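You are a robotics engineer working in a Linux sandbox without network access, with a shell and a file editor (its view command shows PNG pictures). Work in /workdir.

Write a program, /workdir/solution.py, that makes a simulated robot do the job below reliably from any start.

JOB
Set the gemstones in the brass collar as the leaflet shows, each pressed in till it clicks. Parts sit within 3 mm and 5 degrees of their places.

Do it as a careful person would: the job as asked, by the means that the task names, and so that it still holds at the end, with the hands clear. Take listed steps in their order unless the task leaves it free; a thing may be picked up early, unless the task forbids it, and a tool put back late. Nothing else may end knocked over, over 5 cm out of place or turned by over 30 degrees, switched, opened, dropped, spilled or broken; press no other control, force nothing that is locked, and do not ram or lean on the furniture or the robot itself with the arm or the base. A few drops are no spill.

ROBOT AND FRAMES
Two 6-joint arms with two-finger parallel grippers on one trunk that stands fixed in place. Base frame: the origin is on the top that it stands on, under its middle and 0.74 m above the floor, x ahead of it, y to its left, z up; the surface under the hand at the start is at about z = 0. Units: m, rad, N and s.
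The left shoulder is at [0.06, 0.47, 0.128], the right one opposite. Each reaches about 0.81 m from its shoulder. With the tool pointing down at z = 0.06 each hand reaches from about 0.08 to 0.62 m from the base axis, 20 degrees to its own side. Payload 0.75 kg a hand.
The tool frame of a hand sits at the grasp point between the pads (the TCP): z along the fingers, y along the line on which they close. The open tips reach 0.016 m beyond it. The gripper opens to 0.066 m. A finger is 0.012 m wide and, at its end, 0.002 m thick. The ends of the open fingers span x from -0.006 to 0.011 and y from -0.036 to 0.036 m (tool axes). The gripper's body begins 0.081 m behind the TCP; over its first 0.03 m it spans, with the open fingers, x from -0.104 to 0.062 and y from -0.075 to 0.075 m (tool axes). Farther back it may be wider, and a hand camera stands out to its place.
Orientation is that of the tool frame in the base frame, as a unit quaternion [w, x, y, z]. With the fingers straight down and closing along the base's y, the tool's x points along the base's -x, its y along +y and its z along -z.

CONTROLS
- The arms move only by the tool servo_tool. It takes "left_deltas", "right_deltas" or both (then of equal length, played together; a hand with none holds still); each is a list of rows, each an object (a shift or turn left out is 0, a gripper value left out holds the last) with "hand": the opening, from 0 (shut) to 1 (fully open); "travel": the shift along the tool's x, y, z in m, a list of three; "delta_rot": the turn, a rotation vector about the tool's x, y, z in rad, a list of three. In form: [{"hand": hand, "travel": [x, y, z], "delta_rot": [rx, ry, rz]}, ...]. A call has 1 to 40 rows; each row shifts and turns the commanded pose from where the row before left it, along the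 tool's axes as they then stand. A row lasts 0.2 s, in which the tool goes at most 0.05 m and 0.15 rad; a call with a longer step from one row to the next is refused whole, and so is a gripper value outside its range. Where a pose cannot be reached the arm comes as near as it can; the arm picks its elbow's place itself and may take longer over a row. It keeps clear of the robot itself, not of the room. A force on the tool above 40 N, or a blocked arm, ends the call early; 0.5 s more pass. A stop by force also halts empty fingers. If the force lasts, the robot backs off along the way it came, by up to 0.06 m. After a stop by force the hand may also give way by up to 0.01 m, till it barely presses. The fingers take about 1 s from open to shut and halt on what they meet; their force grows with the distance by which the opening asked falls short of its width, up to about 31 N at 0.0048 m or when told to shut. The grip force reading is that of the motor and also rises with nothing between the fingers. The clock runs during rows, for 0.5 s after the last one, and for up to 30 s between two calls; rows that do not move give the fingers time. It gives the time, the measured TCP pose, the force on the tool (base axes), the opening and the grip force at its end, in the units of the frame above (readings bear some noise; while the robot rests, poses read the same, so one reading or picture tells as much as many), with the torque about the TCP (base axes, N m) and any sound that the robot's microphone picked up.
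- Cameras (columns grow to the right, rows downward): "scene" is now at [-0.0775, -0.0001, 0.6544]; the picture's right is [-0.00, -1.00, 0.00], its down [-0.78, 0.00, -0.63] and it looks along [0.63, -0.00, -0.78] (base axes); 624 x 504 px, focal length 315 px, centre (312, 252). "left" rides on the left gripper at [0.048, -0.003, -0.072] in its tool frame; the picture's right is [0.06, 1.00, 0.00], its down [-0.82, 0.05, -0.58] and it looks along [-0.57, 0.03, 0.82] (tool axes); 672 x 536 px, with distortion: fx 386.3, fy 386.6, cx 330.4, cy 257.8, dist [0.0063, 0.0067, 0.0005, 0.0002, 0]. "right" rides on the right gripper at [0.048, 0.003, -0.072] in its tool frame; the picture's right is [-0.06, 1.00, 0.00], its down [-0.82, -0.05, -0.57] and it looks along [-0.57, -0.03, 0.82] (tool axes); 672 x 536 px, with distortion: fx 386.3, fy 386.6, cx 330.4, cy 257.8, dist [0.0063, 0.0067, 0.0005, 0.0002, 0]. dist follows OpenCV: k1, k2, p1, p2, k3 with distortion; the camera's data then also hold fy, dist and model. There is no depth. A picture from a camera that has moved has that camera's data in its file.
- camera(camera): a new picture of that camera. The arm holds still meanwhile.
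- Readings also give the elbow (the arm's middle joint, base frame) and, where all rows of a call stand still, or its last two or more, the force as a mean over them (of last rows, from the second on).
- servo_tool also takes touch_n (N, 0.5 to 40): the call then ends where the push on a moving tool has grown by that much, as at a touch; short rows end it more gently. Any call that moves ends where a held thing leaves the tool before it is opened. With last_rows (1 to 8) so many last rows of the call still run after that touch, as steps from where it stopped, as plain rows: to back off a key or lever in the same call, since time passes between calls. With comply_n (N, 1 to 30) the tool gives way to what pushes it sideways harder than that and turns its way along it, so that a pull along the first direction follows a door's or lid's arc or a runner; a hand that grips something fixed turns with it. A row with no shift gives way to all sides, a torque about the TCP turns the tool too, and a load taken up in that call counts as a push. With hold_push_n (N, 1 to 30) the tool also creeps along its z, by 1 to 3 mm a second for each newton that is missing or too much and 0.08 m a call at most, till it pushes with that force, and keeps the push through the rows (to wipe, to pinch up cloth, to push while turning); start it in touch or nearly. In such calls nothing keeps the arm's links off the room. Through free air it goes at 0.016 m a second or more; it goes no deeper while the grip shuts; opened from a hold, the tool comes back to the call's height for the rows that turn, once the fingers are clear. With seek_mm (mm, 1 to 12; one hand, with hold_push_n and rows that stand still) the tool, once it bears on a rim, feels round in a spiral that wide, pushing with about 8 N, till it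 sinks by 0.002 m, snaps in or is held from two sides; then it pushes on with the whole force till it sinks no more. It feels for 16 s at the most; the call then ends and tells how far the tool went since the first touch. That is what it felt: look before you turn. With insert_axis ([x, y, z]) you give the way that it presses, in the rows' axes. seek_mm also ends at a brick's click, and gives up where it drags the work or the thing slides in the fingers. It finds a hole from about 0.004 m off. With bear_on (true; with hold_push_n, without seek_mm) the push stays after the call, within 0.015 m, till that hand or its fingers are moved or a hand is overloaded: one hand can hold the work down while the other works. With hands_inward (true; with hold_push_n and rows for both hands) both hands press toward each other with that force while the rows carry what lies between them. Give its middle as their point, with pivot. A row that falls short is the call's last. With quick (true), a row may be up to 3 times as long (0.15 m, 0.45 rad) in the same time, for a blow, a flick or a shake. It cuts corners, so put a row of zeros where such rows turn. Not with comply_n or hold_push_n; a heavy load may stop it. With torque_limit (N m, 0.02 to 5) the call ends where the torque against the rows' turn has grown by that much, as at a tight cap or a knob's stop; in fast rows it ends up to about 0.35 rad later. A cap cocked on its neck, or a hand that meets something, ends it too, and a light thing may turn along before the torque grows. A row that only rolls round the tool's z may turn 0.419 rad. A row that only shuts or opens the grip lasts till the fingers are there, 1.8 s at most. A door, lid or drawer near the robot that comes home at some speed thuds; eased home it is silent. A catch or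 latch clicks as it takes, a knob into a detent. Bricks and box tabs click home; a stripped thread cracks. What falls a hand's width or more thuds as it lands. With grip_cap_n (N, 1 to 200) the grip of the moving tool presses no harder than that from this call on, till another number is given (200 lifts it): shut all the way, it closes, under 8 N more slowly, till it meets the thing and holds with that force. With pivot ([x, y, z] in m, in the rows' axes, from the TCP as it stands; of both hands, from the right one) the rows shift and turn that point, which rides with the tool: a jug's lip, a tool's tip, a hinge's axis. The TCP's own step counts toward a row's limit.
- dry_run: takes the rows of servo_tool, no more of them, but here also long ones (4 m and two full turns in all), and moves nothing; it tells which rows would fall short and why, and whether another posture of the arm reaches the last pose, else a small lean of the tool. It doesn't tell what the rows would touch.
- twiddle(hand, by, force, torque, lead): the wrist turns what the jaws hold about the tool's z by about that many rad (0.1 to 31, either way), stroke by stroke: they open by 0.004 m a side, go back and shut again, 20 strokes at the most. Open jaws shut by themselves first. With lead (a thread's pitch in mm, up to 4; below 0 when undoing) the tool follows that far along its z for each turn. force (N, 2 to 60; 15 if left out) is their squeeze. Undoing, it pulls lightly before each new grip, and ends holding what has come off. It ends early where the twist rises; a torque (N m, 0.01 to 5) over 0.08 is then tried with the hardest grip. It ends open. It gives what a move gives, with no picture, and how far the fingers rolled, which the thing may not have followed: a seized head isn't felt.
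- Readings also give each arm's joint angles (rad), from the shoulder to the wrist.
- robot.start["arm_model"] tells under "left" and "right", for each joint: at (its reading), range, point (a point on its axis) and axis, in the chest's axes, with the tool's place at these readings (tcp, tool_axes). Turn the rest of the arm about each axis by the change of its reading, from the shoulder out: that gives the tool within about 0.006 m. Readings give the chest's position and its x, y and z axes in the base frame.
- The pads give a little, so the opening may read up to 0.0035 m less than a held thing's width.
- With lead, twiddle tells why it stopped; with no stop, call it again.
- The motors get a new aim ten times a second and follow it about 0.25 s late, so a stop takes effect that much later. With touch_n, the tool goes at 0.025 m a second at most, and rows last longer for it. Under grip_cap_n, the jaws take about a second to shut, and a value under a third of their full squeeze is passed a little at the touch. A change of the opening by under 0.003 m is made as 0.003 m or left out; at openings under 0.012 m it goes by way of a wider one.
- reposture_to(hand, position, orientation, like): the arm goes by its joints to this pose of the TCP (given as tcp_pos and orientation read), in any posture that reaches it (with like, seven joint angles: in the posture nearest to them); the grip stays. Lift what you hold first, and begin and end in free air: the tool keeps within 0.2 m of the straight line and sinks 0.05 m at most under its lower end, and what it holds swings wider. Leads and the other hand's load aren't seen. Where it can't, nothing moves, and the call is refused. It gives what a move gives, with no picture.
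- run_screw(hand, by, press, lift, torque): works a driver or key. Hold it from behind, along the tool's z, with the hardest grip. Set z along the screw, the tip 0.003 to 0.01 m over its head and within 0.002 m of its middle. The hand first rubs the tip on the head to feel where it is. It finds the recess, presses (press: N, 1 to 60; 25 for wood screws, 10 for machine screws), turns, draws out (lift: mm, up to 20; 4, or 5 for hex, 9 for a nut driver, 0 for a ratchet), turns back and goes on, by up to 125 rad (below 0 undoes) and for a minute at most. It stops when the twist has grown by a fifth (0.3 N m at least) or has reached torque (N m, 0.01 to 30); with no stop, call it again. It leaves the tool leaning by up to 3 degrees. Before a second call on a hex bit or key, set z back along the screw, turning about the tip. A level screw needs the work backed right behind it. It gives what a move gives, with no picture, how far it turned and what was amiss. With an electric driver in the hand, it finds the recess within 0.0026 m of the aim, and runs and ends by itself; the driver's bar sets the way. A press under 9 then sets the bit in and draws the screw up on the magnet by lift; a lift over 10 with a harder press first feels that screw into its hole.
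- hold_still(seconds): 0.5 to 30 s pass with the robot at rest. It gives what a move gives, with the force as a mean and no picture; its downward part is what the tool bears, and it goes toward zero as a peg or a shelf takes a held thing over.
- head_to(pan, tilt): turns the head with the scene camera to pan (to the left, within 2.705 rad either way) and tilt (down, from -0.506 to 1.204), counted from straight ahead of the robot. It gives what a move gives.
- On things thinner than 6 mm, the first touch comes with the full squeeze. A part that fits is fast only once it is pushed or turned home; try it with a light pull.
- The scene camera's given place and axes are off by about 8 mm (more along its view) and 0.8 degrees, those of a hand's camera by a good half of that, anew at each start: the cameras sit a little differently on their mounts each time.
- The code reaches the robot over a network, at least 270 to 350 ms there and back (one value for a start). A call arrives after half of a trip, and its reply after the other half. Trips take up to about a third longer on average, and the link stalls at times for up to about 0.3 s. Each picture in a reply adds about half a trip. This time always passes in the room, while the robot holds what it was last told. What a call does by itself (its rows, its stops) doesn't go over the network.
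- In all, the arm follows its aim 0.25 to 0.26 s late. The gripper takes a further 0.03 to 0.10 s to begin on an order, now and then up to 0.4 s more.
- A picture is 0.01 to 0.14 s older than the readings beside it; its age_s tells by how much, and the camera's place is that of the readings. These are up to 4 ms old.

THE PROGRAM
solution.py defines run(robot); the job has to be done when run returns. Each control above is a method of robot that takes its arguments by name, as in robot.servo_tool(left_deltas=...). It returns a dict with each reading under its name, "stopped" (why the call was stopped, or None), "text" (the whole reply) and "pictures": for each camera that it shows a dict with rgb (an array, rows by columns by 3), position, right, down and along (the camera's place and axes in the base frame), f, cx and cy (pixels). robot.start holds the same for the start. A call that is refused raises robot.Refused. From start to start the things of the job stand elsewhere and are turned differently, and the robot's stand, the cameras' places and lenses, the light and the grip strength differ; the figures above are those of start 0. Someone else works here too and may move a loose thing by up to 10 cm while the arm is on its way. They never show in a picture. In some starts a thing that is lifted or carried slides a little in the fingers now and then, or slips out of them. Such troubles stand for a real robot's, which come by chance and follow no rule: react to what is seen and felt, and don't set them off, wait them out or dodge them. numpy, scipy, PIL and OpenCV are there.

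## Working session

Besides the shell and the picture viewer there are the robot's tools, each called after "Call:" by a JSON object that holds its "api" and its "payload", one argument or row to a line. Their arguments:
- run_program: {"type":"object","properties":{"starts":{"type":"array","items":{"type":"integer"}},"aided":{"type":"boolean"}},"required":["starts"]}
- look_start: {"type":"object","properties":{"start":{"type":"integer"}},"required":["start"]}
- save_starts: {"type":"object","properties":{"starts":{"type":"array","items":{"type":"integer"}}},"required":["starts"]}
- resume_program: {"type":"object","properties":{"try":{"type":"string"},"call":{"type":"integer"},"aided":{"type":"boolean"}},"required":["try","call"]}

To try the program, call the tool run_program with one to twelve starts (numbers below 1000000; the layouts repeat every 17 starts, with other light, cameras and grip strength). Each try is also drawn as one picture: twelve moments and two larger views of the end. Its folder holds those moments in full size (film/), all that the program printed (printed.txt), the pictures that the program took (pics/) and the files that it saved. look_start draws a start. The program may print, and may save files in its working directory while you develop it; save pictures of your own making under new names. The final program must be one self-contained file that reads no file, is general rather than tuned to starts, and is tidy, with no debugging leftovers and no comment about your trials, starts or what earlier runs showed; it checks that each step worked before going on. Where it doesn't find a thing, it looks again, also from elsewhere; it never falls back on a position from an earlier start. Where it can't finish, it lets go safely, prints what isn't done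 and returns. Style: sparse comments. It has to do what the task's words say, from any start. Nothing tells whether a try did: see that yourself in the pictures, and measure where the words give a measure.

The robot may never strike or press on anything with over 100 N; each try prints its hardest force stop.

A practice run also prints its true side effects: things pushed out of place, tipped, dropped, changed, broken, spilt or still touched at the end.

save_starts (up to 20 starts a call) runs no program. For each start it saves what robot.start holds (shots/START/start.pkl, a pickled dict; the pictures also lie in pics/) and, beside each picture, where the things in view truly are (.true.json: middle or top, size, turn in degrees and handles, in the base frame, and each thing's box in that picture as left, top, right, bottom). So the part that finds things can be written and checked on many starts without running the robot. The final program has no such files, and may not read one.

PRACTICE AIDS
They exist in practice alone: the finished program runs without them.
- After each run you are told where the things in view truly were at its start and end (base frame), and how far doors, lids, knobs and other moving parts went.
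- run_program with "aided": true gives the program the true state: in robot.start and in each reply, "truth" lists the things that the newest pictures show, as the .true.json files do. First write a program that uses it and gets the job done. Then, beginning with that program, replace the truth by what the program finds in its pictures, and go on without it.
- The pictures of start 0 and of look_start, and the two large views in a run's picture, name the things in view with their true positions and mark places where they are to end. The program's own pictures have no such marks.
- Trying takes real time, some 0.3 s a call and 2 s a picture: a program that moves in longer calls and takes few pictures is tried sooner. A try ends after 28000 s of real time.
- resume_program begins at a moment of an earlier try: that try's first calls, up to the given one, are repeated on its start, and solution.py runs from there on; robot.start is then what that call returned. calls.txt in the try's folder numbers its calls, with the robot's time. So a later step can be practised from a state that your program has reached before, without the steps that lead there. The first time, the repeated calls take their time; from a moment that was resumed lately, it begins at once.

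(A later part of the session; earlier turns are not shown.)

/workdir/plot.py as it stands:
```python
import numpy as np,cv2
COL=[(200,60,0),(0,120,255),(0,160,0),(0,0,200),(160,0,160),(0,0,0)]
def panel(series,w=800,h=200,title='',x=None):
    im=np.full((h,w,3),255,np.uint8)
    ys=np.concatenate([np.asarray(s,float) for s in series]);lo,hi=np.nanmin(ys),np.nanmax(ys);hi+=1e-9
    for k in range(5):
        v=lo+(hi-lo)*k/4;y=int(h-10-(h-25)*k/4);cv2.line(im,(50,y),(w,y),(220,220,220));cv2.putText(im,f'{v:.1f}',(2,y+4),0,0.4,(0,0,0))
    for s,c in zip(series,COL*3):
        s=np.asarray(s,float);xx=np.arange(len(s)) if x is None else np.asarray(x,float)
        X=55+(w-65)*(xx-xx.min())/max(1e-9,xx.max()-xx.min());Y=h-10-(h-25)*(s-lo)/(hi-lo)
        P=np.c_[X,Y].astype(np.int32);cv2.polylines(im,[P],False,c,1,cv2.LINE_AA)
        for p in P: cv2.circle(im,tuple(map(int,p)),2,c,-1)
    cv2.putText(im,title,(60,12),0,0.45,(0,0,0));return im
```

```bash
cd /workdir && ls -la . src runs tmp | head -120 && cat src/a_geom.py
```

```text
.:
total 112
drwxr-xr-x  8 agent agent 4096 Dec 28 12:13 .
drwxr-xr-x 22 root  root  4096 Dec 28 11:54 ..
-rw-r--r--  1 agent agent  832 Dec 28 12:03 an1.py
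-rw-r--r--  1 agent agent  387 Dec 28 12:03 an2.py
-rw-r--r--  1 agent agent 1595 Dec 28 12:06 an3.py
-rw-r--r--  1 agent agent  814 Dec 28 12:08 an4.py
-rw-r--r--  1 agent agent 1457 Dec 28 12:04 ba.pkl
-rw-r--r--  1 agent agent 3281 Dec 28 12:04 ba.py
-rw-r--r--  1 agent agent 1793 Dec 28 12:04 ba2.py
-rw-r--r--  1 agent agent  227 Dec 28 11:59 crop.py
-rw-r--r--  1 agent agent 1135 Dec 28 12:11 dev.py
-rw-r--r--  1 agent agent 1780 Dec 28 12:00 ex_head.py
-rw-r--r--  1 agent agent 2621 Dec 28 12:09 fing.py
-rw-r--r--  1 agent agent 1900 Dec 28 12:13 fing2.py
-rw-r--r--  1 agent agent 1311 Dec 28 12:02 kin.py
-rw-r--r--  1 agent agent  623 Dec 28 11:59 mont.py
drwxr-xr-x  2 agent agent 4096 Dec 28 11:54 pics
-rw-r--r--  1 agent agent  855 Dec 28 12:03 plot.py
drwxr-xr-x  6 agent agent 4096 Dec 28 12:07 runs
drwxr-xr-x 19 agent agent 4096 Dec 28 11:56 shots
-rw-r--r--  1 agent agent 5064 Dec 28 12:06 solution.py
drwxr-xr-x  2 agent agent 4096 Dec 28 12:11 src
drwxr-xr-x  3 agent agent 4096 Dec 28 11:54 start0
-rw-r--r--  1 agent agent 1420 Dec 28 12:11 t1.py
-rw-r--r--  1 agent agent 1451 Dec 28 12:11 t2.py
drwxr-xr-x  2 agent agent 4096 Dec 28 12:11 tmp
-rw-r--r--  1 agent agent 2197 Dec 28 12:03 vis0.py

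runs:
total 24
drwxr-xr-x 6 agent agent 4096 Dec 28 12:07 .
drwxr-xr-x 8 agent agent 4096 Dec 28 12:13 ..
drwxr-xr-x 3 agent agent 4096 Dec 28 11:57 002_start4
drwxr-xr-x 4 agent agent 4096 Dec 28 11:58 003_start0
drwxr-xr-x 4 agent agent 4096 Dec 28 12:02 004_start5
drwxr-xr-x 4 agent agent 4096 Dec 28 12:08 005_start2

src:
total 28
drwxr-xr-x 2 agent agent  4096 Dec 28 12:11 .
drwxr-xr-x 8 agent agent  4096 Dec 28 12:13 ..
-rw-r--r-- 1 agent agent  3505 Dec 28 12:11 a_geom.py
-rw-r--r-- 1 agent agent 14418 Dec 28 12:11 b_vision.py

tmp:
total 60712
drwxr-xr-x 2 agent agent     4096 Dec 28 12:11 .
drwxr-xr-x 8 agent agent     4096 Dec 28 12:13 ..
-rw-r--r-- 1 agent agent   124331 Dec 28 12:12 a.png
-rw-r--r-- 1 agent agent  1160673 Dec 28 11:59 b.png
-rw-r--r-- 1 agent agent  3135316 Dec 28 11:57 c.png
-rw-r--r-- 1 agent agent 53069245 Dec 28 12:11 fits.pkl
-rw-r--r-- 1 agent agent  2437884 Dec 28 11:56 grid0.png
-rw-r--r-- 1 agent agent  2219326 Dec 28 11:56 grid1.png
"""Sets the gemstones in the brass collar, in the leaflet's order, and presses each one home."""
import cv2
import numpy as np
from scipy.optimize import least_squares
from scipy.spatial.transform import Rotation

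UP = np.array([0.0, 0.0, 1.0])
DOWN = np.diag([-1.0, 1.0, -1.0])
TIP = 0.016
FULL_OPEN = 0.066

# Stones: radius, height of the straight wall, height of the dome.
STONES = {
    'red': (0.0140, 0.0090, 0.0080),
    'blue': (0.0115, 0.0090, 0.0067),
    'green': (0.0095, 0.0090, 0.0055),
    'white': (0.0075, 0.0090, 0.0043),
}
# The leaflet: stones from the middle socket to either end, and its steps.
HALF_ROW = ['red', 'white', 'blue', 'white', 'green', 'white', 'green']
STEPS = [('red', 'blue'), ('green',), ('white',)]

# The collar, about its middle, with its gap toward +x.
HALF_SOCKETS = np.array([[-60.0, 0.0], [-54.68, 28.31], [-41.11, 50.81], [-20.69, 67.43],
                         [2.21, 75.72], [26.5, 76.08], [49.53, 68.22]]) / 1000
RIM_Z = 0.0235
PLATE_Z = 0.0215
SEAT_Z = 0.0215
INNER_EDGE = (0.0228, 0.0596)
OUTER_EDGE = (0.0113, np.array([94.45, 94.6, 94.9, 95.0, 94.4, 93.0]) / 1000)
TRAY_Z = 0.005

SOCKETS = np.vstack([HALF_SOCKETS[:0:-1] * [1, -1], HALF_SOCKETS])
KINDS = HALF_ROW[:0:-1] + HALF_ROW


class Failed(Exception):
    pass


def rot(v):
    return cv2.Rodrigues(np.asarray(v, float))[0]


def log_rot(R):
    return Rotation.from_matrix(R).as_rotvec()


def from_quat(q):
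    return Rotation.from_quat([q[1], q[2], q[3], q[0]]).as_matrix()


def to_quat(R):
    return np.roll(Rotation.from_matrix(R).as_quat(), 1).tolist()


def unit(v):
    v = np.asarray(v, float)
    return v / (np.linalg.norm(v, axis=-1, keepdims=True) + 1e-12)


def wrap(a):
    return (a + np.pi) % (2 * np.pi) - np.pi


def upright(yaw):
    return rot(UP * yaw) @ DOWN


def circle(angles):
    return np.stack([np.cos(angles), np.sin(angles), 0 * angles], -1)


class Chain:
    """The kinematics of one arm, from the model that the robot gives at the start."""
    JOINTS = [0, 1, 3, 4, 5, 6]

    def __init__(self, start, side):
        model = start['arm_model'][side]
        pick = lambda key: np.array(model[key], float)[self.JOINTS]
        self.at, self.limits, self.axes = pick('at'), pick('range'), unit(pick('axis'))
        self.points = pick('point') + start['chest position']
        self.tcp = np.array(model['tcp']) + start['chest position']
        self.frame = Rotation.from_matrix(np.array(model['tool_axes']).T).as_matrix()

    def forward(self, q):
        R, t, points, axes = np.eye(3), np.zeros(3), [], []
        for point, axis, angle in zip(self.points, self.axes, q - self.at):
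            points.append(R @ point + t)
            axes.append(R @ axis)
            turn = rot(axis * angle)
            t, R = t + R @ (point - turn @ point), R @ turn
        p = R @ self.tcp + t
        return p, R @ self.frame, np.vstack([np.cross(axes, p - points).T, np.transpose(axes)])

    def inverse(self, p, R, q):
        """Joint angles near q for a pose, and the distance by which they miss it."""
        q = np.array(q, float)
        for _ in range(40):
            at, axes, J = self.forward(q)
            miss = np.r_[p - at, 0.3 * log_rot(R @ axes.T)]
            if np.abs(miss).max() < 1e-6:
                break
            J[3:] *= 0.3
            step = np.linalg.solve(J.T @ J + 1e-6 * np.eye(6), J.T @ miss)
            q = np.clip(q + step * min(1, 0.3 / np.abs(step).max()), *self.limits.T)
        return q, np.linalg.norm(miss)
```

```bash
cd /workdir && cat src/b_vision.py && cat dev.py
```

```text
class View:
    """A picture with the pose of its camera; hidden marks the pixels that are not to be used."""

    def __init__(self, picture):
        self.rgb = cv2.GaussianBlur(picture['rgb'].astype(np.float32), (0, 0), 0.7)
        self.K = np.array([[picture['f'], 0, picture['cx']],
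                           [0, picture.get('fy', picture['f']), picture['cy']], [0, 0, 1.0]])
        self.dist = np.array(picture.get('dist', np.zeros(5)), float)
        self.p = np.array(picture['position'], float)
        self.R = Rotation.from_matrix(np.c_[picture['right'], picture['down'], picture['along']]).as_matrix()
        self.hidden = np.zeros(self.rgb.shape[:2], np.uint8)

    def project(self, X, pose=None):
        p, R = pose or (self.p, self.R)
        c = (np.asarray(X) - p) @ R
        depth = np.maximum(c[..., 2], 0.005)
        x, y = np.clip(c[..., 0] / depth, -4, 4), np.clip(c[..., 1] / depth, -4, 4)
        r = x * x + y * y
        k1, k2, p1, p2, k3 = self.dist
        gain = 1 + r * (k1 + r * (k2 + r * k3))
        x, y = x * gain + 2 * p1 * x * y + p2 * (r + 2 * x * x), y * gain + p1 * (r + 2 * y * y) + 2 * p2 * x * y
        return np.stack([self.K[0, 0] * x + self.K[0, 2], self.K[1, 1] * y + self.K[1, 2]], -1)

    def on_plane(self, uv, z):
        flat = cv2.undistortPoints(np.asarray(uv, float).reshape(-1, 1, 2), self.K, self.dist)[:, 0]
        rays = np.c_[flat, np.ones(len(flat))] @ self.R.T
        return self.p + rays * ((z - self.p[2]) / np.minimum(rays[:, 2], -0.05))[:, None]

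    def visible(self, uv, mask=None, border=4):
        mask = self.hidden if mask is None else mask
        h, w = mask.shape
        u, v = uv[..., 0], uv[..., 1]
        inside = (u > border) & (u < w - 1 - border) & (v > border) & (v < h - 1 - border)
        return inside & (mask[np.clip(v + 0.5, 0, h - 1).astype(int), np.clip(u + 0.5, 0, w - 1).astype(int)] == 0)

    def cover(self, mask, X, margin, pose=None):
        hull = cv2.convexHull(np.round(self.project(X, pose)).astype(np.int32))
        cv2.fillConvexPoly(mask, hull, 1)
        cv2.polylines(mask, [hull], True, 1, 2 * margin)


def sample(image, uv):
    grid = uv.astype(np.float32).reshape(-1, uv.shape[-2], 2)
    values = cv2.remap(image, grid, None, cv2.INTER_LINEAR, borderMode=cv2.BORDER_REPLICATE)
    return values.reshape(uv.shape[:-1] + image.shape[2:])


def image_normals(view, X, outward, tangent, pose=None):
    uv = view.project(X, pose)
    along = view.project(X + 1e-4 * tangent, pose) - uv
    normal = unit(np.stack([along[..., 1], -along[..., 0]], -1))
    side = ((view.project(X + 1e-4 * outward, pose) - uv) * normal).sum(-1)
    return uv, normal * np.where(side < 0, -1, 1)[..., None]


def find_edges(image, uv, normal, reach):
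    """The steepest rise (for colour, change) along each normal: its offset in pixels and its strength."""
    steps = np.arange(-reach - 1.5, reach + 1.6, 0.5)
    profile = sample(image, uv[:, None] + normal[:, None] * steps[:, None])
    rise = profile[:, 4:] - profile[:, :-4]
    if rise.ndim == 3:
        rise = np.linalg.norm(rise, axis=2)
    steps = steps[2:-2]
    peaks = (rise[:, 1:-1] >= rise[:, :-2]) & (rise[:, 1:-1] >= rise[:, 2:])
    best = (rise[:, 1:-1] * peaks * (1 - 0.4 * (steps[1:-1] / reach) ** 2)).argmax(1) + 1
    rows = np.arange(len(uv))
    a, b, c = rise[rows, best - 1], rise[rows, best], rise[rows, best + 1]
    offset = steps[best] + 0.5 * np.clip(0.5 * (a - c) / np.minimum(a - 2 * b + c, -1e-6), -1, 1)
    return offset, b * peaks[rows, best - 1]


def robust_step(J, residual, weight, scale, prior, x):
    """Solves for a change of x with outliers weighed down; returns it, the data's information and the inliers."""
    step = np.zeros(len(x))
    for widen in (4, 2, 1.4, 1, 1):
        left = residual - J @ step
        w = weight / (1 + (left / (scale * widen)) ** 2) ** 2
        info = (J.T * w) @ J
        step = np.linalg.solve(info + prior, (J.T * w) @ residual - prior @ x)
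    return step, info, np.abs(residual - J @ step) < 1.5 * scale


def moved(pose, x):
    return pose[0] + x[:3], rot(x[3:]) @ pose[1]


def fit_pose(view, image, outline, pose, prior, reaches, least):
    """Fits a camera's pose to the edges of outline(pose), which gives points, outward and tangent directions."""
    x = np.zeros(6)
    for reach in reaches:
        now = moved(pose, x)
        X, outward, tangent = outline(now)
        if len(X) < 12:
            return None
        uv, normal = image_normals(view, X, outward, tangent, now)
        offset, strength = find_edges(image, uv, normal, reach)
        J = np.stack([((view.project(X, moved(now, d)) - uv) * normal).sum(1) / 1e-5 for d in 1e-5 * np.eye(6)], 1)
        weight = np.clip(strength / least - 1, 0, 1)
        step, info, inliers = robust_step(J, offset, weight, max(0.9, reach / 4), prior, x)
        x += step
    good = inliers & (weight > 0)
    return moved(pose, x), info, int(good.sum()), good.mean()


def finger_outline(width, sign):
    """A finger's corners in the tool frame: up its near edge, across its tip and up its far edge."""
    P = np.array([[9.23, 10.45, -4], [5.03, 1.57, 16], [5.03, 0, 16], [-5.03, 0, 16], [-15.22, 2.9, -14]]) / 1000
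    P[:, 1] = sign * (P[:, 1] + width / 2)
    return P


def fit_mount(views, width, mount):
    """The pose of a hand's camera in the tool frame, from the fingers in its pictures."""
    X, outward, tangent = [], [], []
    for sign in (-1, 1):
        P = finger_outline(width, sign)
        for a, b, count, out in ((0, 1, 24, [1, 0, 0]), (2, 3, 14, [0, -sign, 0]), (3, 4, 24, [0, -sign, 0])):
            X.append(P[a] + (P[b] - P[a]) * np.linspace(0.12, 0.88, count)[:, None])
            outward.append(np.tile(out, (count, 1)))
            tangent.append(np.tile(unit(P[b] - P[a]), (count, 1)))
    X, outward, tangent = np.vstack(X), np.vstack(outward), np.vstack(tangent)
    image = np.minimum(np.max([v.rgb.mean(2) for v in views], 0), 210)
    dark = (image < np.percentile(image[400:], 20) * 1.5 + 35).astype(np.float32)
    shifts = np.stack(np.meshgrid(*[np.arange(-0.012, 0.0121, 0.001)] * 3), -1).reshape(-1, 3)
    _, normal = image_normals(views[0], X, outward, tangent, mount)
    uv = views[0].project(X[::2] - shifts[:, None], mount)
    score = (sample(dark, uv - 3 * normal[::2]) - sample(dark, uv + 3 * normal[::2])).mean(1)
    start = mount[0] + shifts[score.argmax()], mount[1]
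    prior = np.diag(1 / np.array([0.01] * 3 + [0.006] * 3) ** 2) * 0.3
    fit = fit_pose(views[0], image, lambda pose: (X, outward, tangent), start, prior, (8, 5, 3, 2), 10)
    return fit[0] if fit[3] > 0.6 else None


def hide_fingers(view, width, mount):
    for sign in (-1, 1):
        P = finger_outline(width, sign)
        uv = view.project(P, mount)
        near = uv[1] + unit(uv[0] - uv[1]) * 2000
        far = uv[3] + unit(uv[4] - uv[3]) * 2000
        polygon = np.round(np.vstack([near, uv[1:4], far, [near[0], far[1]]])).astype(np.int32)
        cv2.fillPoly(view.hidden, [polygon], 1)
        cv2.polylines(view.hidden, [polygon], True, 1, 7)
        slider = np.array([[x, sign * (width / 2 + y), z] for x, z in ((0.031, -0.04), (0, -0.05))
                           for y in (0.014, 0.09)])
        view.cover(view.hidden, slider, 3, mount)


def silhouette(kind, base, axis, eye, count=40):
    """Points on the outlines of stones, as seen from eye, and the surface normals there."""
    radius, wall, dome = STONES[kind]
    base = np.asarray(base, float)[..., None, :]
    sight = unit(base + axis * wall / 2 - eye)
    across = unit(np.cross(sight, axis + [1e-6, 2e-6, 0]))
    angles = (np.arange(count)[:, None] + 0.5) * 2 * np.pi / count
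    rim = np.cos(angles) * across + np.sin(angles) * np.cross(across, sight)
    normal = rim
    for _ in range(3):
        rise = normal @ axis
        flat = normal - rise[..., None] * axis
        top = np.maximum(rise, 0)[..., None]
        size = np.sqrt(radius ** 2 * (flat ** 2).sum(-1, keepdims=True) + (dome * top) ** 2) + 1e-12
        X = base + (radius ** 2 * flat + dome ** 2 * top * axis) / size + (top > 0) * wall * axis
        ray = X - eye
        normal = unit(rim - sight * ((rim * ray).sum(-1) / (sight * ray).sum(-1))[..., None])
    return X, normal


def even_silhouette(kind, base, axis, eye, count=72):
    X, normal = silhouette(kind, base, axis, eye, 96)
    both = np.hstack([X, normal])
    both = np.vstack([both, both[:1]])
    rays = unit(both[:, :3] - eye)
    arc = np.r_[0, np.cumsum(np.linalg.norm(np.diff(rays, axis=0), axis=1))]
    at = np.linspace(0, arc[-1], count, endpoint=False)
    both = np.stack([np.interp(at, arc, column) for column in both.T], 1)
    return both[:, :3], unit(both[:, 3:])


def tint(rgb, kind):
    """How much pixels look like a kind of stone, from 0 to 1."""
    r, g, b = np.moveaxis(np.log(rgb + 8), -1, 0)
    if kind == 'white':
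        return np.clip((0.62 - np.abs(r - b - 0.15)) / 0.2, 0, 1) * np.clip((0.3 - np.abs(r - g - 0.04)) / 0.1, 0, 1)
    lead = {'red': r - np.maximum(g, b) - 0.35, 'green': g - np.maximum(r, b - 0.15),
            'blue': b - np.maximum(r + 0.15, g + 0.05)}[kind]
    return np.clip((lead - 0.12) / 0.25, 0, 1)


def stone_scores(view, kind, bases, axis, mask, gap):
    """How well the picture shows a stone at each of the given places."""
    X, outward = silhouette(kind, bases, axis, view.p, 24)
    uv, normal = image_normals(view, X, outward, np.cross(outward, unit(X - view.p)))
    seen = view.visible(uv, mask)
    inner, outer = sample(view.rgb, uv - gap * normal), sample(view.rgb, uv + gap * normal)
    if kind == 'white':
        step = np.log(inner + 12) - np.log(outer + 12)
        bright = step.mean(-1)
        hue = np.linalg.norm(step - bright[..., None], axis=-1)
        score = np.tanh((np.maximum(bright, -0.5 * bright) + 2 * hue) / 0.3) * tint(inner, kind)
    else:
        score = tint(inner, kind) - tint(outer, kind)
    return (score * seen).sum(-1) / (seen.sum(-1) + 3), seen.mean(-1)


def fit_stone(view, kind, base, axis, spread, mask):
    """Fits the middle of a stone's foot to its outline; spread is the covariance of the guess."""
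    prior, x = np.linalg.inv(spread) * 0.5, np.zeros(3)
    for reach in (3.5, 2.5, 2):
        X, outward = even_silhouette(kind, base + x, axis, view.p)
        uv, normal = image_normals(view, X, outward, np.cross(outward, unit(X - view.p)))
        offset, strength = find_edges(view.rgb, uv, normal, reach)
        seen = view.visible(uv, mask)
        weight = np.clip((strength - 5) / 15, 0, 1) * seen
        J = np.stack([((view.project(X + d) - uv) * normal).sum(1) / 1e-5 for d in 1e-5 * np.eye(3)], 1)
        step, info, inliers = robust_step(J, offset, weight, 1.0, prior, x)
        x += step
    return base + x, info, (inliers & (weight > 0)).sum() / max(seen.sum(), 20)


def collar_frame(place):
    return np.array([place[0], place[1], 0.0]), rot(UP * place[2])


def collar_outline(eye, empty):
    """The edges of the brass in the collar's frame, as seen from eye: points, directions into it, tangents."""
    X, inward = [], []
    for k in empty:
        radius = STONES[KINDS[k]][0]
        out = circle(np.linspace(0, 2 * np.pi, int(radius * 3200), endpoint=False))
        middle = np.r_[SOCKETS[k], RIM_Z]
        slope = ((middle + radius * out - eye) * out).sum(1) / (eye[2] - RIM_Z)
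        X.append(middle + out * (radius + np.interp(slope, RIM_SLOPES, RIM_SHIFTS))[:, None])
        inward.append(out)
    angles = np.arange(-2.0, 2.01, 0.04)
    out = circle(np.pi + angles)
    X.append([INNER_EDGE[0], 0, PLATE_Z] + out * INNER_EDGE[1])
    inward.append(out)
    angles = np.arange(-2.0, 2.01, 0.03)
    out = circle(np.pi + angles)
    radius = np.interp(np.abs(angles), np.linspace(0, 2, len(OUTER_EDGE[1])), OUTER_EDGE[1])
    X.append([OUTER_EDGE[0], 0, PLATE_Z] + out * radius[:, None])
    inward.append(-out)
    X, inward = np.vstack(X), np.vstack(inward)
    return X, inward, np.cross(UP, inward)


RIM_SLOPES = np.array([-1.6, -1, -0.5, -0.2, 0, 0.2, 0.5, 1, 1.6])
RIM_SHIFTS = np.array([-0.86, -0.3, 0.23, 0.46, 0.1, 0.04, -0.11, -0.42, -1.13]) / 1000


def brass_image(view):
    return view.rgb @ np.float32([0.5, 0.5, -0.6])


def fit_collar(view, pose, filled, spread, reaches, mask):
    """The camera's pose in the collar's frame, from a guess that is good to spread (m, rad)."""
    empty = [k for k in range(len(KINDS)) if k not in filled]

    def outline(now):
        covered = mask.copy()
        for k in filled:
            X, _ = silhouette(KINDS[k], np.r_[SOCKETS[k], SEAT_Z], UP, now[0], 24)
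            view.cover(covered, X, 5, now)
        X, inward, tangent = collar_outline(now[0], empty)
        seen = view.visible(view.project(X, now), covered) & (np.linalg.norm(X - now[0], axis=1) < 2.2 * now[0][2])
        return X[seen], inward[seen], tangent[seen]

    prior = np.diag(1 / np.repeat(spread, 3) ** 2)
    return fit_pose(view, brass_image(view), outline, pose, prior, reaches, 8)


def spot_collar(view):
    """A rough place (x, y, turn) of the collar, by matching its shape in a view from above."""
    cell = 0.002
    xs, ys = np.arange(-0.05, 0.65, cell), np.arange(-0.45, 0.45, cell)
    uv = view.project(np.stack([*np.meshgrid(xs, ys), np.full((len(ys), len(xs)), RIM_Z)], -1))
    r, g, b = np.moveaxis(np.log(sample(view.rgb, uv) + 8), -1, 0)
    brass = (g - b > 0.5) & (r - g > -0.05) & (r - g < 0.45)
    image = (np.where(brass, 1.0, -0.6) * view.visible(uv)).astype(np.float32)
    grid = np.stack(np.meshgrid(*[np.arange(-60, 61) * cell] * 2), -1)
    best = (0, None)
    for turn in np.radians(np.arange(-180, 180, 4)):
        P = grid @ rot(UP * turn)[:2, :2]
        outer = np.linalg.norm(P - [OUTER_EDGE[0], 0], axis=-1) - OUTER_EDGE[1][0]
        shape = (outer < 0) & (np.linalg.norm(P - [INNER_EDGE[0], 0], axis=-1) > INNER_EDGE[1]) & (P[..., 0] < 0.072)
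        for middle, kind in zip(SOCKETS, KINDS):
            shape &= np.linalg.norm(P - middle, axis=-1) > STONES[kind][0]
        template = np.where(shape, 1.0, -0.3 * (outer < 0.008)).astype(np.float32)
        match = cv2.matchTemplate(image, template, cv2.TM_CCORR) / (template * np.where(shape, 1, -0.6)).sum()
        _, score, _, (i, j) = cv2.minMaxLoc(match)
        if score > best[0]:
            best = score, np.array([xs[i + 60], ys[j + 60], turn])
    return best
import glob,pickle,sys,json
exec(''.join(open(f).read() for f in sorted(glob.glob('/workdir/src/[a-y]_*.py'))))
np.set_printoptions(suppress=True,linewidth=200)
def load_old(run):
    L=pickle.load(open(run+'/log.pkl','rb'));out=[];last=L[0]
    for l in L[1:]:
        if 'cmd' in l: last=l
        for k,p in l.get('pictures',{}).items(): out.append((k,p,last))
    return L[0],out
def nominal(pic,l,side):
    v=View(pic);R=from_quat(l[side+'_orientation']);return R.T@(v.p-l[side+'_tcp_pos']),R.T@v.R
def draw(v,uv,col=(255,0,0),im=None,s=2):
    if im is None:
        im=v.rgb.copy();im[v.hidden>0]=im[v.hidden>0]*0.7+[0,0,60];im=cv2.resize(np.clip(im,0,255).astype(np.uint8),None,fx=s,fy=s,interpolation=cv2.INTER_CUBIC)
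    for p in np.reshape(uv,(-1,2)): cv2.circle(im,tuple(np.round((p+.5)*s-.5).astype(int).tolist()),1,col,-1)
    return im
def save(ims,cols,name='/workdir/tmp/a.png',sc=1):
    ims=list(ims)
    while len(ims)%cols: ims.append(ims[0]*0)
    g=np.vstack([np.hstack(ims[i:i+cols]) for i in range(0,len(ims),cols)])
    cv2.imwrite(name,cv2.resize(g,None,fx=sc,fy=sc,interpolation=cv2.INTER_AREA)[:,:,::-1])
```

```bash
cd /workdir && cat solution.py && cat t2.py && cat ex_head.py && cat kin.py
```

```text
import numpy as np
from scipy.spatial.transform import Rotation as Rot
def quatR(q): return Rot.from_quat([q[1],q[2],q[3],q[0]]).as_matrix()
def rotv(v): return Rot.from_rotvec(v).as_matrix()
def logR(R): return Rot.from_matrix(R).as_rotvec()
J6=[0,1,3,4,5,6]
class Kin:
    def __init__(s,start,side):
        m=start['arm_model'][side]
        s.at=np.array(m['at'])[J6];s.pt=np.array(m['point'])[J6];s.ax=np.array(m['axis'])[J6]
        s.ax/=np.linalg.norm(s.ax,axis=1)[:,None]
        s.tcp=np.array(m['tcp']);s.R0=Rot.from_matrix(np.array(m['tool_axes']).T).as_matrix()
        s.base=np.array([0,0,0.128])
    def fk(s,q,jac=False):
        R=np.eye(3);t=np.zeros(3);P=[];A=[]
        for i in range(6):
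            P.append(R@s.pt[i]+t);A.append(R@s.ax[i])
            Ri=rotv(s.ax[i]*(q[i]-s.at[i]))
            t=t+R@(s.pt[i]-Ri@s.pt[i]);R=R@Ri
        p=R@s.tcp+t
        if jac:
            P=np.array(P);A=np.array(A)
            return p+s.base,R@s.R0,np.vstack([np.cross(A,p-P).T,A.T])
        return p+s.base,R@s.R0
    def ik(s,p,R,q):
        q=np.array(q,float)
        for _ in range(30):
            a,B,J=s.fk(q,True)
            e=np.r_[p-a,logR(R@B.T)]
            if np.abs(e).max()<1e-7:break
            q+=np.clip(np.linalg.solve(J.T@J+1e-7*np.eye(6),J.T@e),-.3,.3)
        return q
import numpy as np, pickle, time
from scipy.spatial.transform import Rotation as Rot
LOG=[]
def quatR(q): return Rot.from_quat([q[1],q[2],q[3],q[0]]).as_matrix()
DOWN=np.diag([-1.,1,-1])
def Rz(a): return Rot.from_rotvec([0,0,a]).as_matrix()
def Ry(a): return Rot.from_rotvec([0,a,0]).as_matrix()
def Rx(a): return Rot.from_rotvec([a,0,0]).as_matrix()
class Arm:
    def __init__(s,robot,side):
        s.r=robot;s.side=side;s.last=robot.start
        s.p,s.R=s.pose()
    def pose(s): return np.array(s.last[s.side+'_tcp_pos']),quatR(s.last[s.side+'_orientation'])
    def go(s,p,R=None,hand=None,step=0.03,pad=0,**kw):
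        p=np.array(p,float)
        if R is None: R=s.R
        rv=Rot.from_matrix(s.R.T@R).as_rotvec()
        n=int(max(1,np.ceil(np.linalg.norm(p-s.p)/step),np.ceil(np.linalg.norm(rv)/0.12)))
        rows=[];Rc=s.R
        for i in range(n):
            row={'travel':(Rc.T@(p-s.p)/n).tolist(),'delta_rot':(rv/n).tolist()}
            if hand is not None: row['hand']=hand
            rows.append(row);Rc=Rc@Rot.from_rotvec(rv/n).as_matrix()
        rows+=[{'travel':[0,0,0]}]*pad
        s.last=s.r.servo_tool(**{s.side+'_deltas':rows},**kw)
        s.p,s.R=p,R
        pm,Rm=s.pose()
        extra=[x for x in s.last['text'].split('\n') if not x.startswith(('t:','left_','right_','chest','head','left joints','right joints'))]
        print(s.side,'cmd',np.round(p*1000,1),'err',np.round((pm-p)*1000,1),np.round(np.degrees(Rot.from_matrix(Rm@R.T).as_rotvec()),2),s.last[s.side+'_force'],s.last[s.side+'_grip_width'],s.last['t'],extra or '')
        LOG.append(dict(s.last,cmd=(s.side,p,R)))
        if s.last['stopped'] or 'out of reach' in s.last['text']: s.p,s.R=pm,Rm
    def cam(s):
        r=s.r.camera(camera=s.side); LOG.append(dict(r)); return r
HALF=np.array([4,21,9,6,5,4])*1e-3
MID=np.array([0,8,2,0,3,0])*1e-3
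def fine(A,K,p,R,n=5):
    out=[]
    for it in range(n):
        q=K.ik(*A.pose(),np.array(A.last[A.side+'_joint angles'])[J6]);qc=K.ik(A.p,A.R,q);d=K.ik(p,R,q)-q
        s=np.sign(d)*(np.abs(d)>0.0007)
        lead=np.maximum(0.85*HALF,s*(qc-q+MID))
        A.go(*K.fk(q+d+s*lead-MID),pad=2)
        pm,Rm=A.pose();out.append(np.r_[(pm-p)*1000,np.degrees(logR(Rm@R.T))].round(1).tolist())
        LOG[-1]['goal']=(p,R)
    RES.append(out)
RES=[]
def run(robot):
    import io,contextlib
    L=Arm(robot,'left');R=Arm(robot,'right')
    LOG.append(dict(robot.start))
    T={}
    for t in robot.start['truth']: T.setdefault(t['name'],[]).append(np.array(t['centre']))
    rng=np.random.default_rng(0)
    try:
      with contextlib.redirect_stdout(open('out.txt','w')):
        print(robot.dry_run(left_deltas=[{'travel':[0,0,0.01]}])['text'])
        for A,sg in ((R,-1),(L,1)):
            K=Kin(robot.start,A.side)
            A.go([0.2,sg*0.2,0.2],DOWN)
            r=robot.reposture_to(hand=A.side,position=[0.2,sg*0.2,0.19],orientation=[0,0,1,0]);print(r['text'])
            A.p=np.array([0.2,sg*0.2,0.19]);A.R=DOWN
            A.go([0.08,sg*0.16,0.06],DOWN)
            for h in (1,0.7,0.42,0.22,0):
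                A.go(A.p,hand=h,pad=4);A.cam()
            A.go(A.p,hand=0.7,pad=4)
            p=np.array([0.25,sg*0.04,0.06])
            A.go(p)
            for k in range(8):
                fine(A,K,p+rng.normal(size=3)*0.002,DOWN,4)
            for name in (['white gemstone'] if sg<0 else ['red gemstone','blue gemstone','green gemstone']):
                s=T[name][0]
                for z,dx in ((0.2,0),(0.1,0),(0.06,-0.03),(0.04,0)):
                    A.go([s[0]+dx,s[1],z],pad=2);A.cam()
                A.go([s[0],s[1],0.1])
            A.go([0.25,sg*0.35,0.2],DOWN)
    finally:
        pickle.dump(LOG,open('log.pkl','wb'))
    for r in RES: print([x[:3] for x in r],r[-1][3:])
from dev import *
from plot import panel
st,out=pickle.load(open('tmp/fits.pkl','rb'))
cols=[]
for side in ('left','right'):
    C=Chain(st,side);D=[]
    for s_,pic,l,r,m,f in out:
        if s_!=side or r[3]<0.7: continue
        v=View(pic);Rt=v.R@m[1].T;pt=v.p-Rt@m[0]
        q=C.inverse(pt,Rt,np.array(l[side+'_joint angles'])[C.JOINTS])[0]
        D.append((q,r[0],r[1],m,f))
    def res(v,raw=False):
        o=[];rw=[]
        for q,(p,R),info,m,f in D:
            J=C.forward(q)[2]
            a,B,_=C.forward(q+v[:6]+np.r_[0,v[15:18][:2]*J[2,1:3],0,v[17]*J[2,4],0])
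            cp=a+B@(f[0]+[0.0025,0,0]+v[6:9]);cR=B@rot(v[9:12])@f[1]
            oc,Rc=collar_frame(v[12:15]+[0.263,0.01,0])
            e=np.r_[Rc.T@(cp-oc)-p,log_rot(Rc.T@cR@R.T)]
            cov=np.linalg.inv(info)*9+np.diag([0.0003]*3+[0.002]*3)**2
            o.append(np.linalg.cholesky(np.linalg.inv(cov)).T@e)
            tip=R@f[1].T@([0,0,TIP]-f[0]);rw.append(np.r_[(e[:3]+np.cross(e[3:],tip))*1000,np.degrees(e[3:])])
        if raw: return np.array(rw)
        return np.concatenate(o+[v/np.r_[[0.03]*6,[0.001]*3,[0.006]*3,0.001,0.001,0.001,[0.05]*3]])
    s=least_squares(res,np.zeros(18),x_scale=0.01,loss='soft_l1');print(side,(s.x*1000).round(1));R=res(s.x,True);print(R[:11].round(2),R.std(0).round(2))
    cols.append(np.vstack([panel([R[:,j] for j in range(3)],h=300),panel([R[:,j] for j in range(3,6)],h=300)]))
cv2.imwrite('tmp/a.png',np.hstack(cols))
import numpy as np, pickle, time
from scipy.spatial.transform import Rotation as Rot
LOG=[]
def quatR(q): return Rot.from_quat([q[1],q[2],q[3],q[0]]).as_matrix()
DOWN=np.diag([-1.,1,-1])
def Rz(a): return Rot.from_rotvec([0,0,a]).as_matrix()
def Ry(a): return Rot.from_rotvec([0,a,0]).as_matrix()
def Rx(a): return Rot.from_rotvec([a,0,0]).as_matrix()
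class Arm:
    def __init__(s,robot,side):
        s.r=robot;s.side=side;s.last=robot.start
        s.p,s.R=s.pose()
    def pose(s): return np.array(s.last[s.side+'_tcp_pos']),quatR(s.last[s.side+'_orientation'])
    def go(s,p,R=None,hand=None,step=0.03,pad=0,**kw):
        p=np.array(p,float)
        if R is None: R=s.R
        rv=Rot.from_matrix(s.R.T@R).as_rotvec()
        n=int(max(1,np.ceil(np.linalg.norm(p-s.p)/step),np.ceil(np.linalg.norm(rv)/0.12)))
        rows=[];Rc=s.R
        for i in range(n):
            row={'travel':(Rc.T@(p-s.p)/n).tolist(),'delta_rot':(rv/n).tolist()}
            if hand is not None: row['hand']=hand
            rows.append(row);Rc=Rc@Rot.from_rotvec(rv/n).as_matrix()
        rows+=[{'travel':[0,0,0]}]*pad
        s.last=s.r.servo_tool(**{s.side+'_deltas':rows},**kw)
        s.p,s.R=p,R
        pm,Rm=s.pose()
        extra=[x for x in s.last['text'].split('\n') if not x.startswith(('t:','left_','right_','chest','head','left joints','right joints'))]
        print(s.side,'cmd',np.round(p*1000,1),'err',np.round((pm-p)*1000,1),np.round(np.degrees(Rot.from_matrix(Rm@R.T).as_rotvec()),2),s.last[s.side+'_force'],s.last[s.side+'_grip_width'],s.last['t'],extra or '')
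        LOG.append(dict(s.last,cmd=(s.side,p,R)))
        if s.last['stopped'] or 'out of reach' in s.last['text']: s.p,s.R=pm,Rm
    def cam(s):
        r=s.r.camera(camera=s.side); LOG.append(dict(r)); return r
import numpy as np
from scipy.spatial.transform import Rotation as Rot
def quatR(q): return Rot.from_quat([q[1],q[2],q[3],q[0]]).as_matrix()
def rotv(v): return Rot.from_rotvec(v).as_matrix()
def logR(R): return Rot.from_matrix(R).as_rotvec()
J6=[0,1,3,4,5,6]
class Kin:
    def __init__(s,start,side):
        m=start['arm_model'][side]
        s.at=np.array(m['at'])[J6];s.pt=np.array(m['point'])[J6];s.ax=np.array(m['axis'])[J6]
        s.ax/=np.linalg.norm(s.ax,axis=1)[:,None]
        s.tcp=np.array(m['tcp']);s.R0=Rot.from_matrix(np.array(m['tool_axes']).T).as_matrix()
        s.base=np.array([0,0,0.128])
    def fk(s,q,jac=False):
        R=np.eye(3);t=np.zeros(3);P=[];A=[]
        for i in range(6):
            P.append(R@s.pt[i]+t);A.append(R@s.ax[i])
            Ri=rotv(s.ax[i]*(q[i]-s.at[i]))
            t=t+R@(s.pt[i]-Ri@s.pt[i]);R=R@Ri
        p=R@s.tcp+t
        if jac:
            P=np.array(P);A=np.array(A)
            return p+s.base,R@s.R0,np.vstack([np.cross(A,p-P).T,A.T])
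        return p+s.base,R@s.R0
    def ik(s,p,R,q):
        q=np.array(q,float)
        for _ in range(30):
            a,B,J=s.fk(q,True)
            e=np.r_[p-a,logR(R@B.T)]
            if np.abs(e).max()<1e-7:break
            q+=np.clip(np.linalg.solve(J.T@J+1e-7*np.eye(6),J.T@e),-.3,.3)
        return q
```

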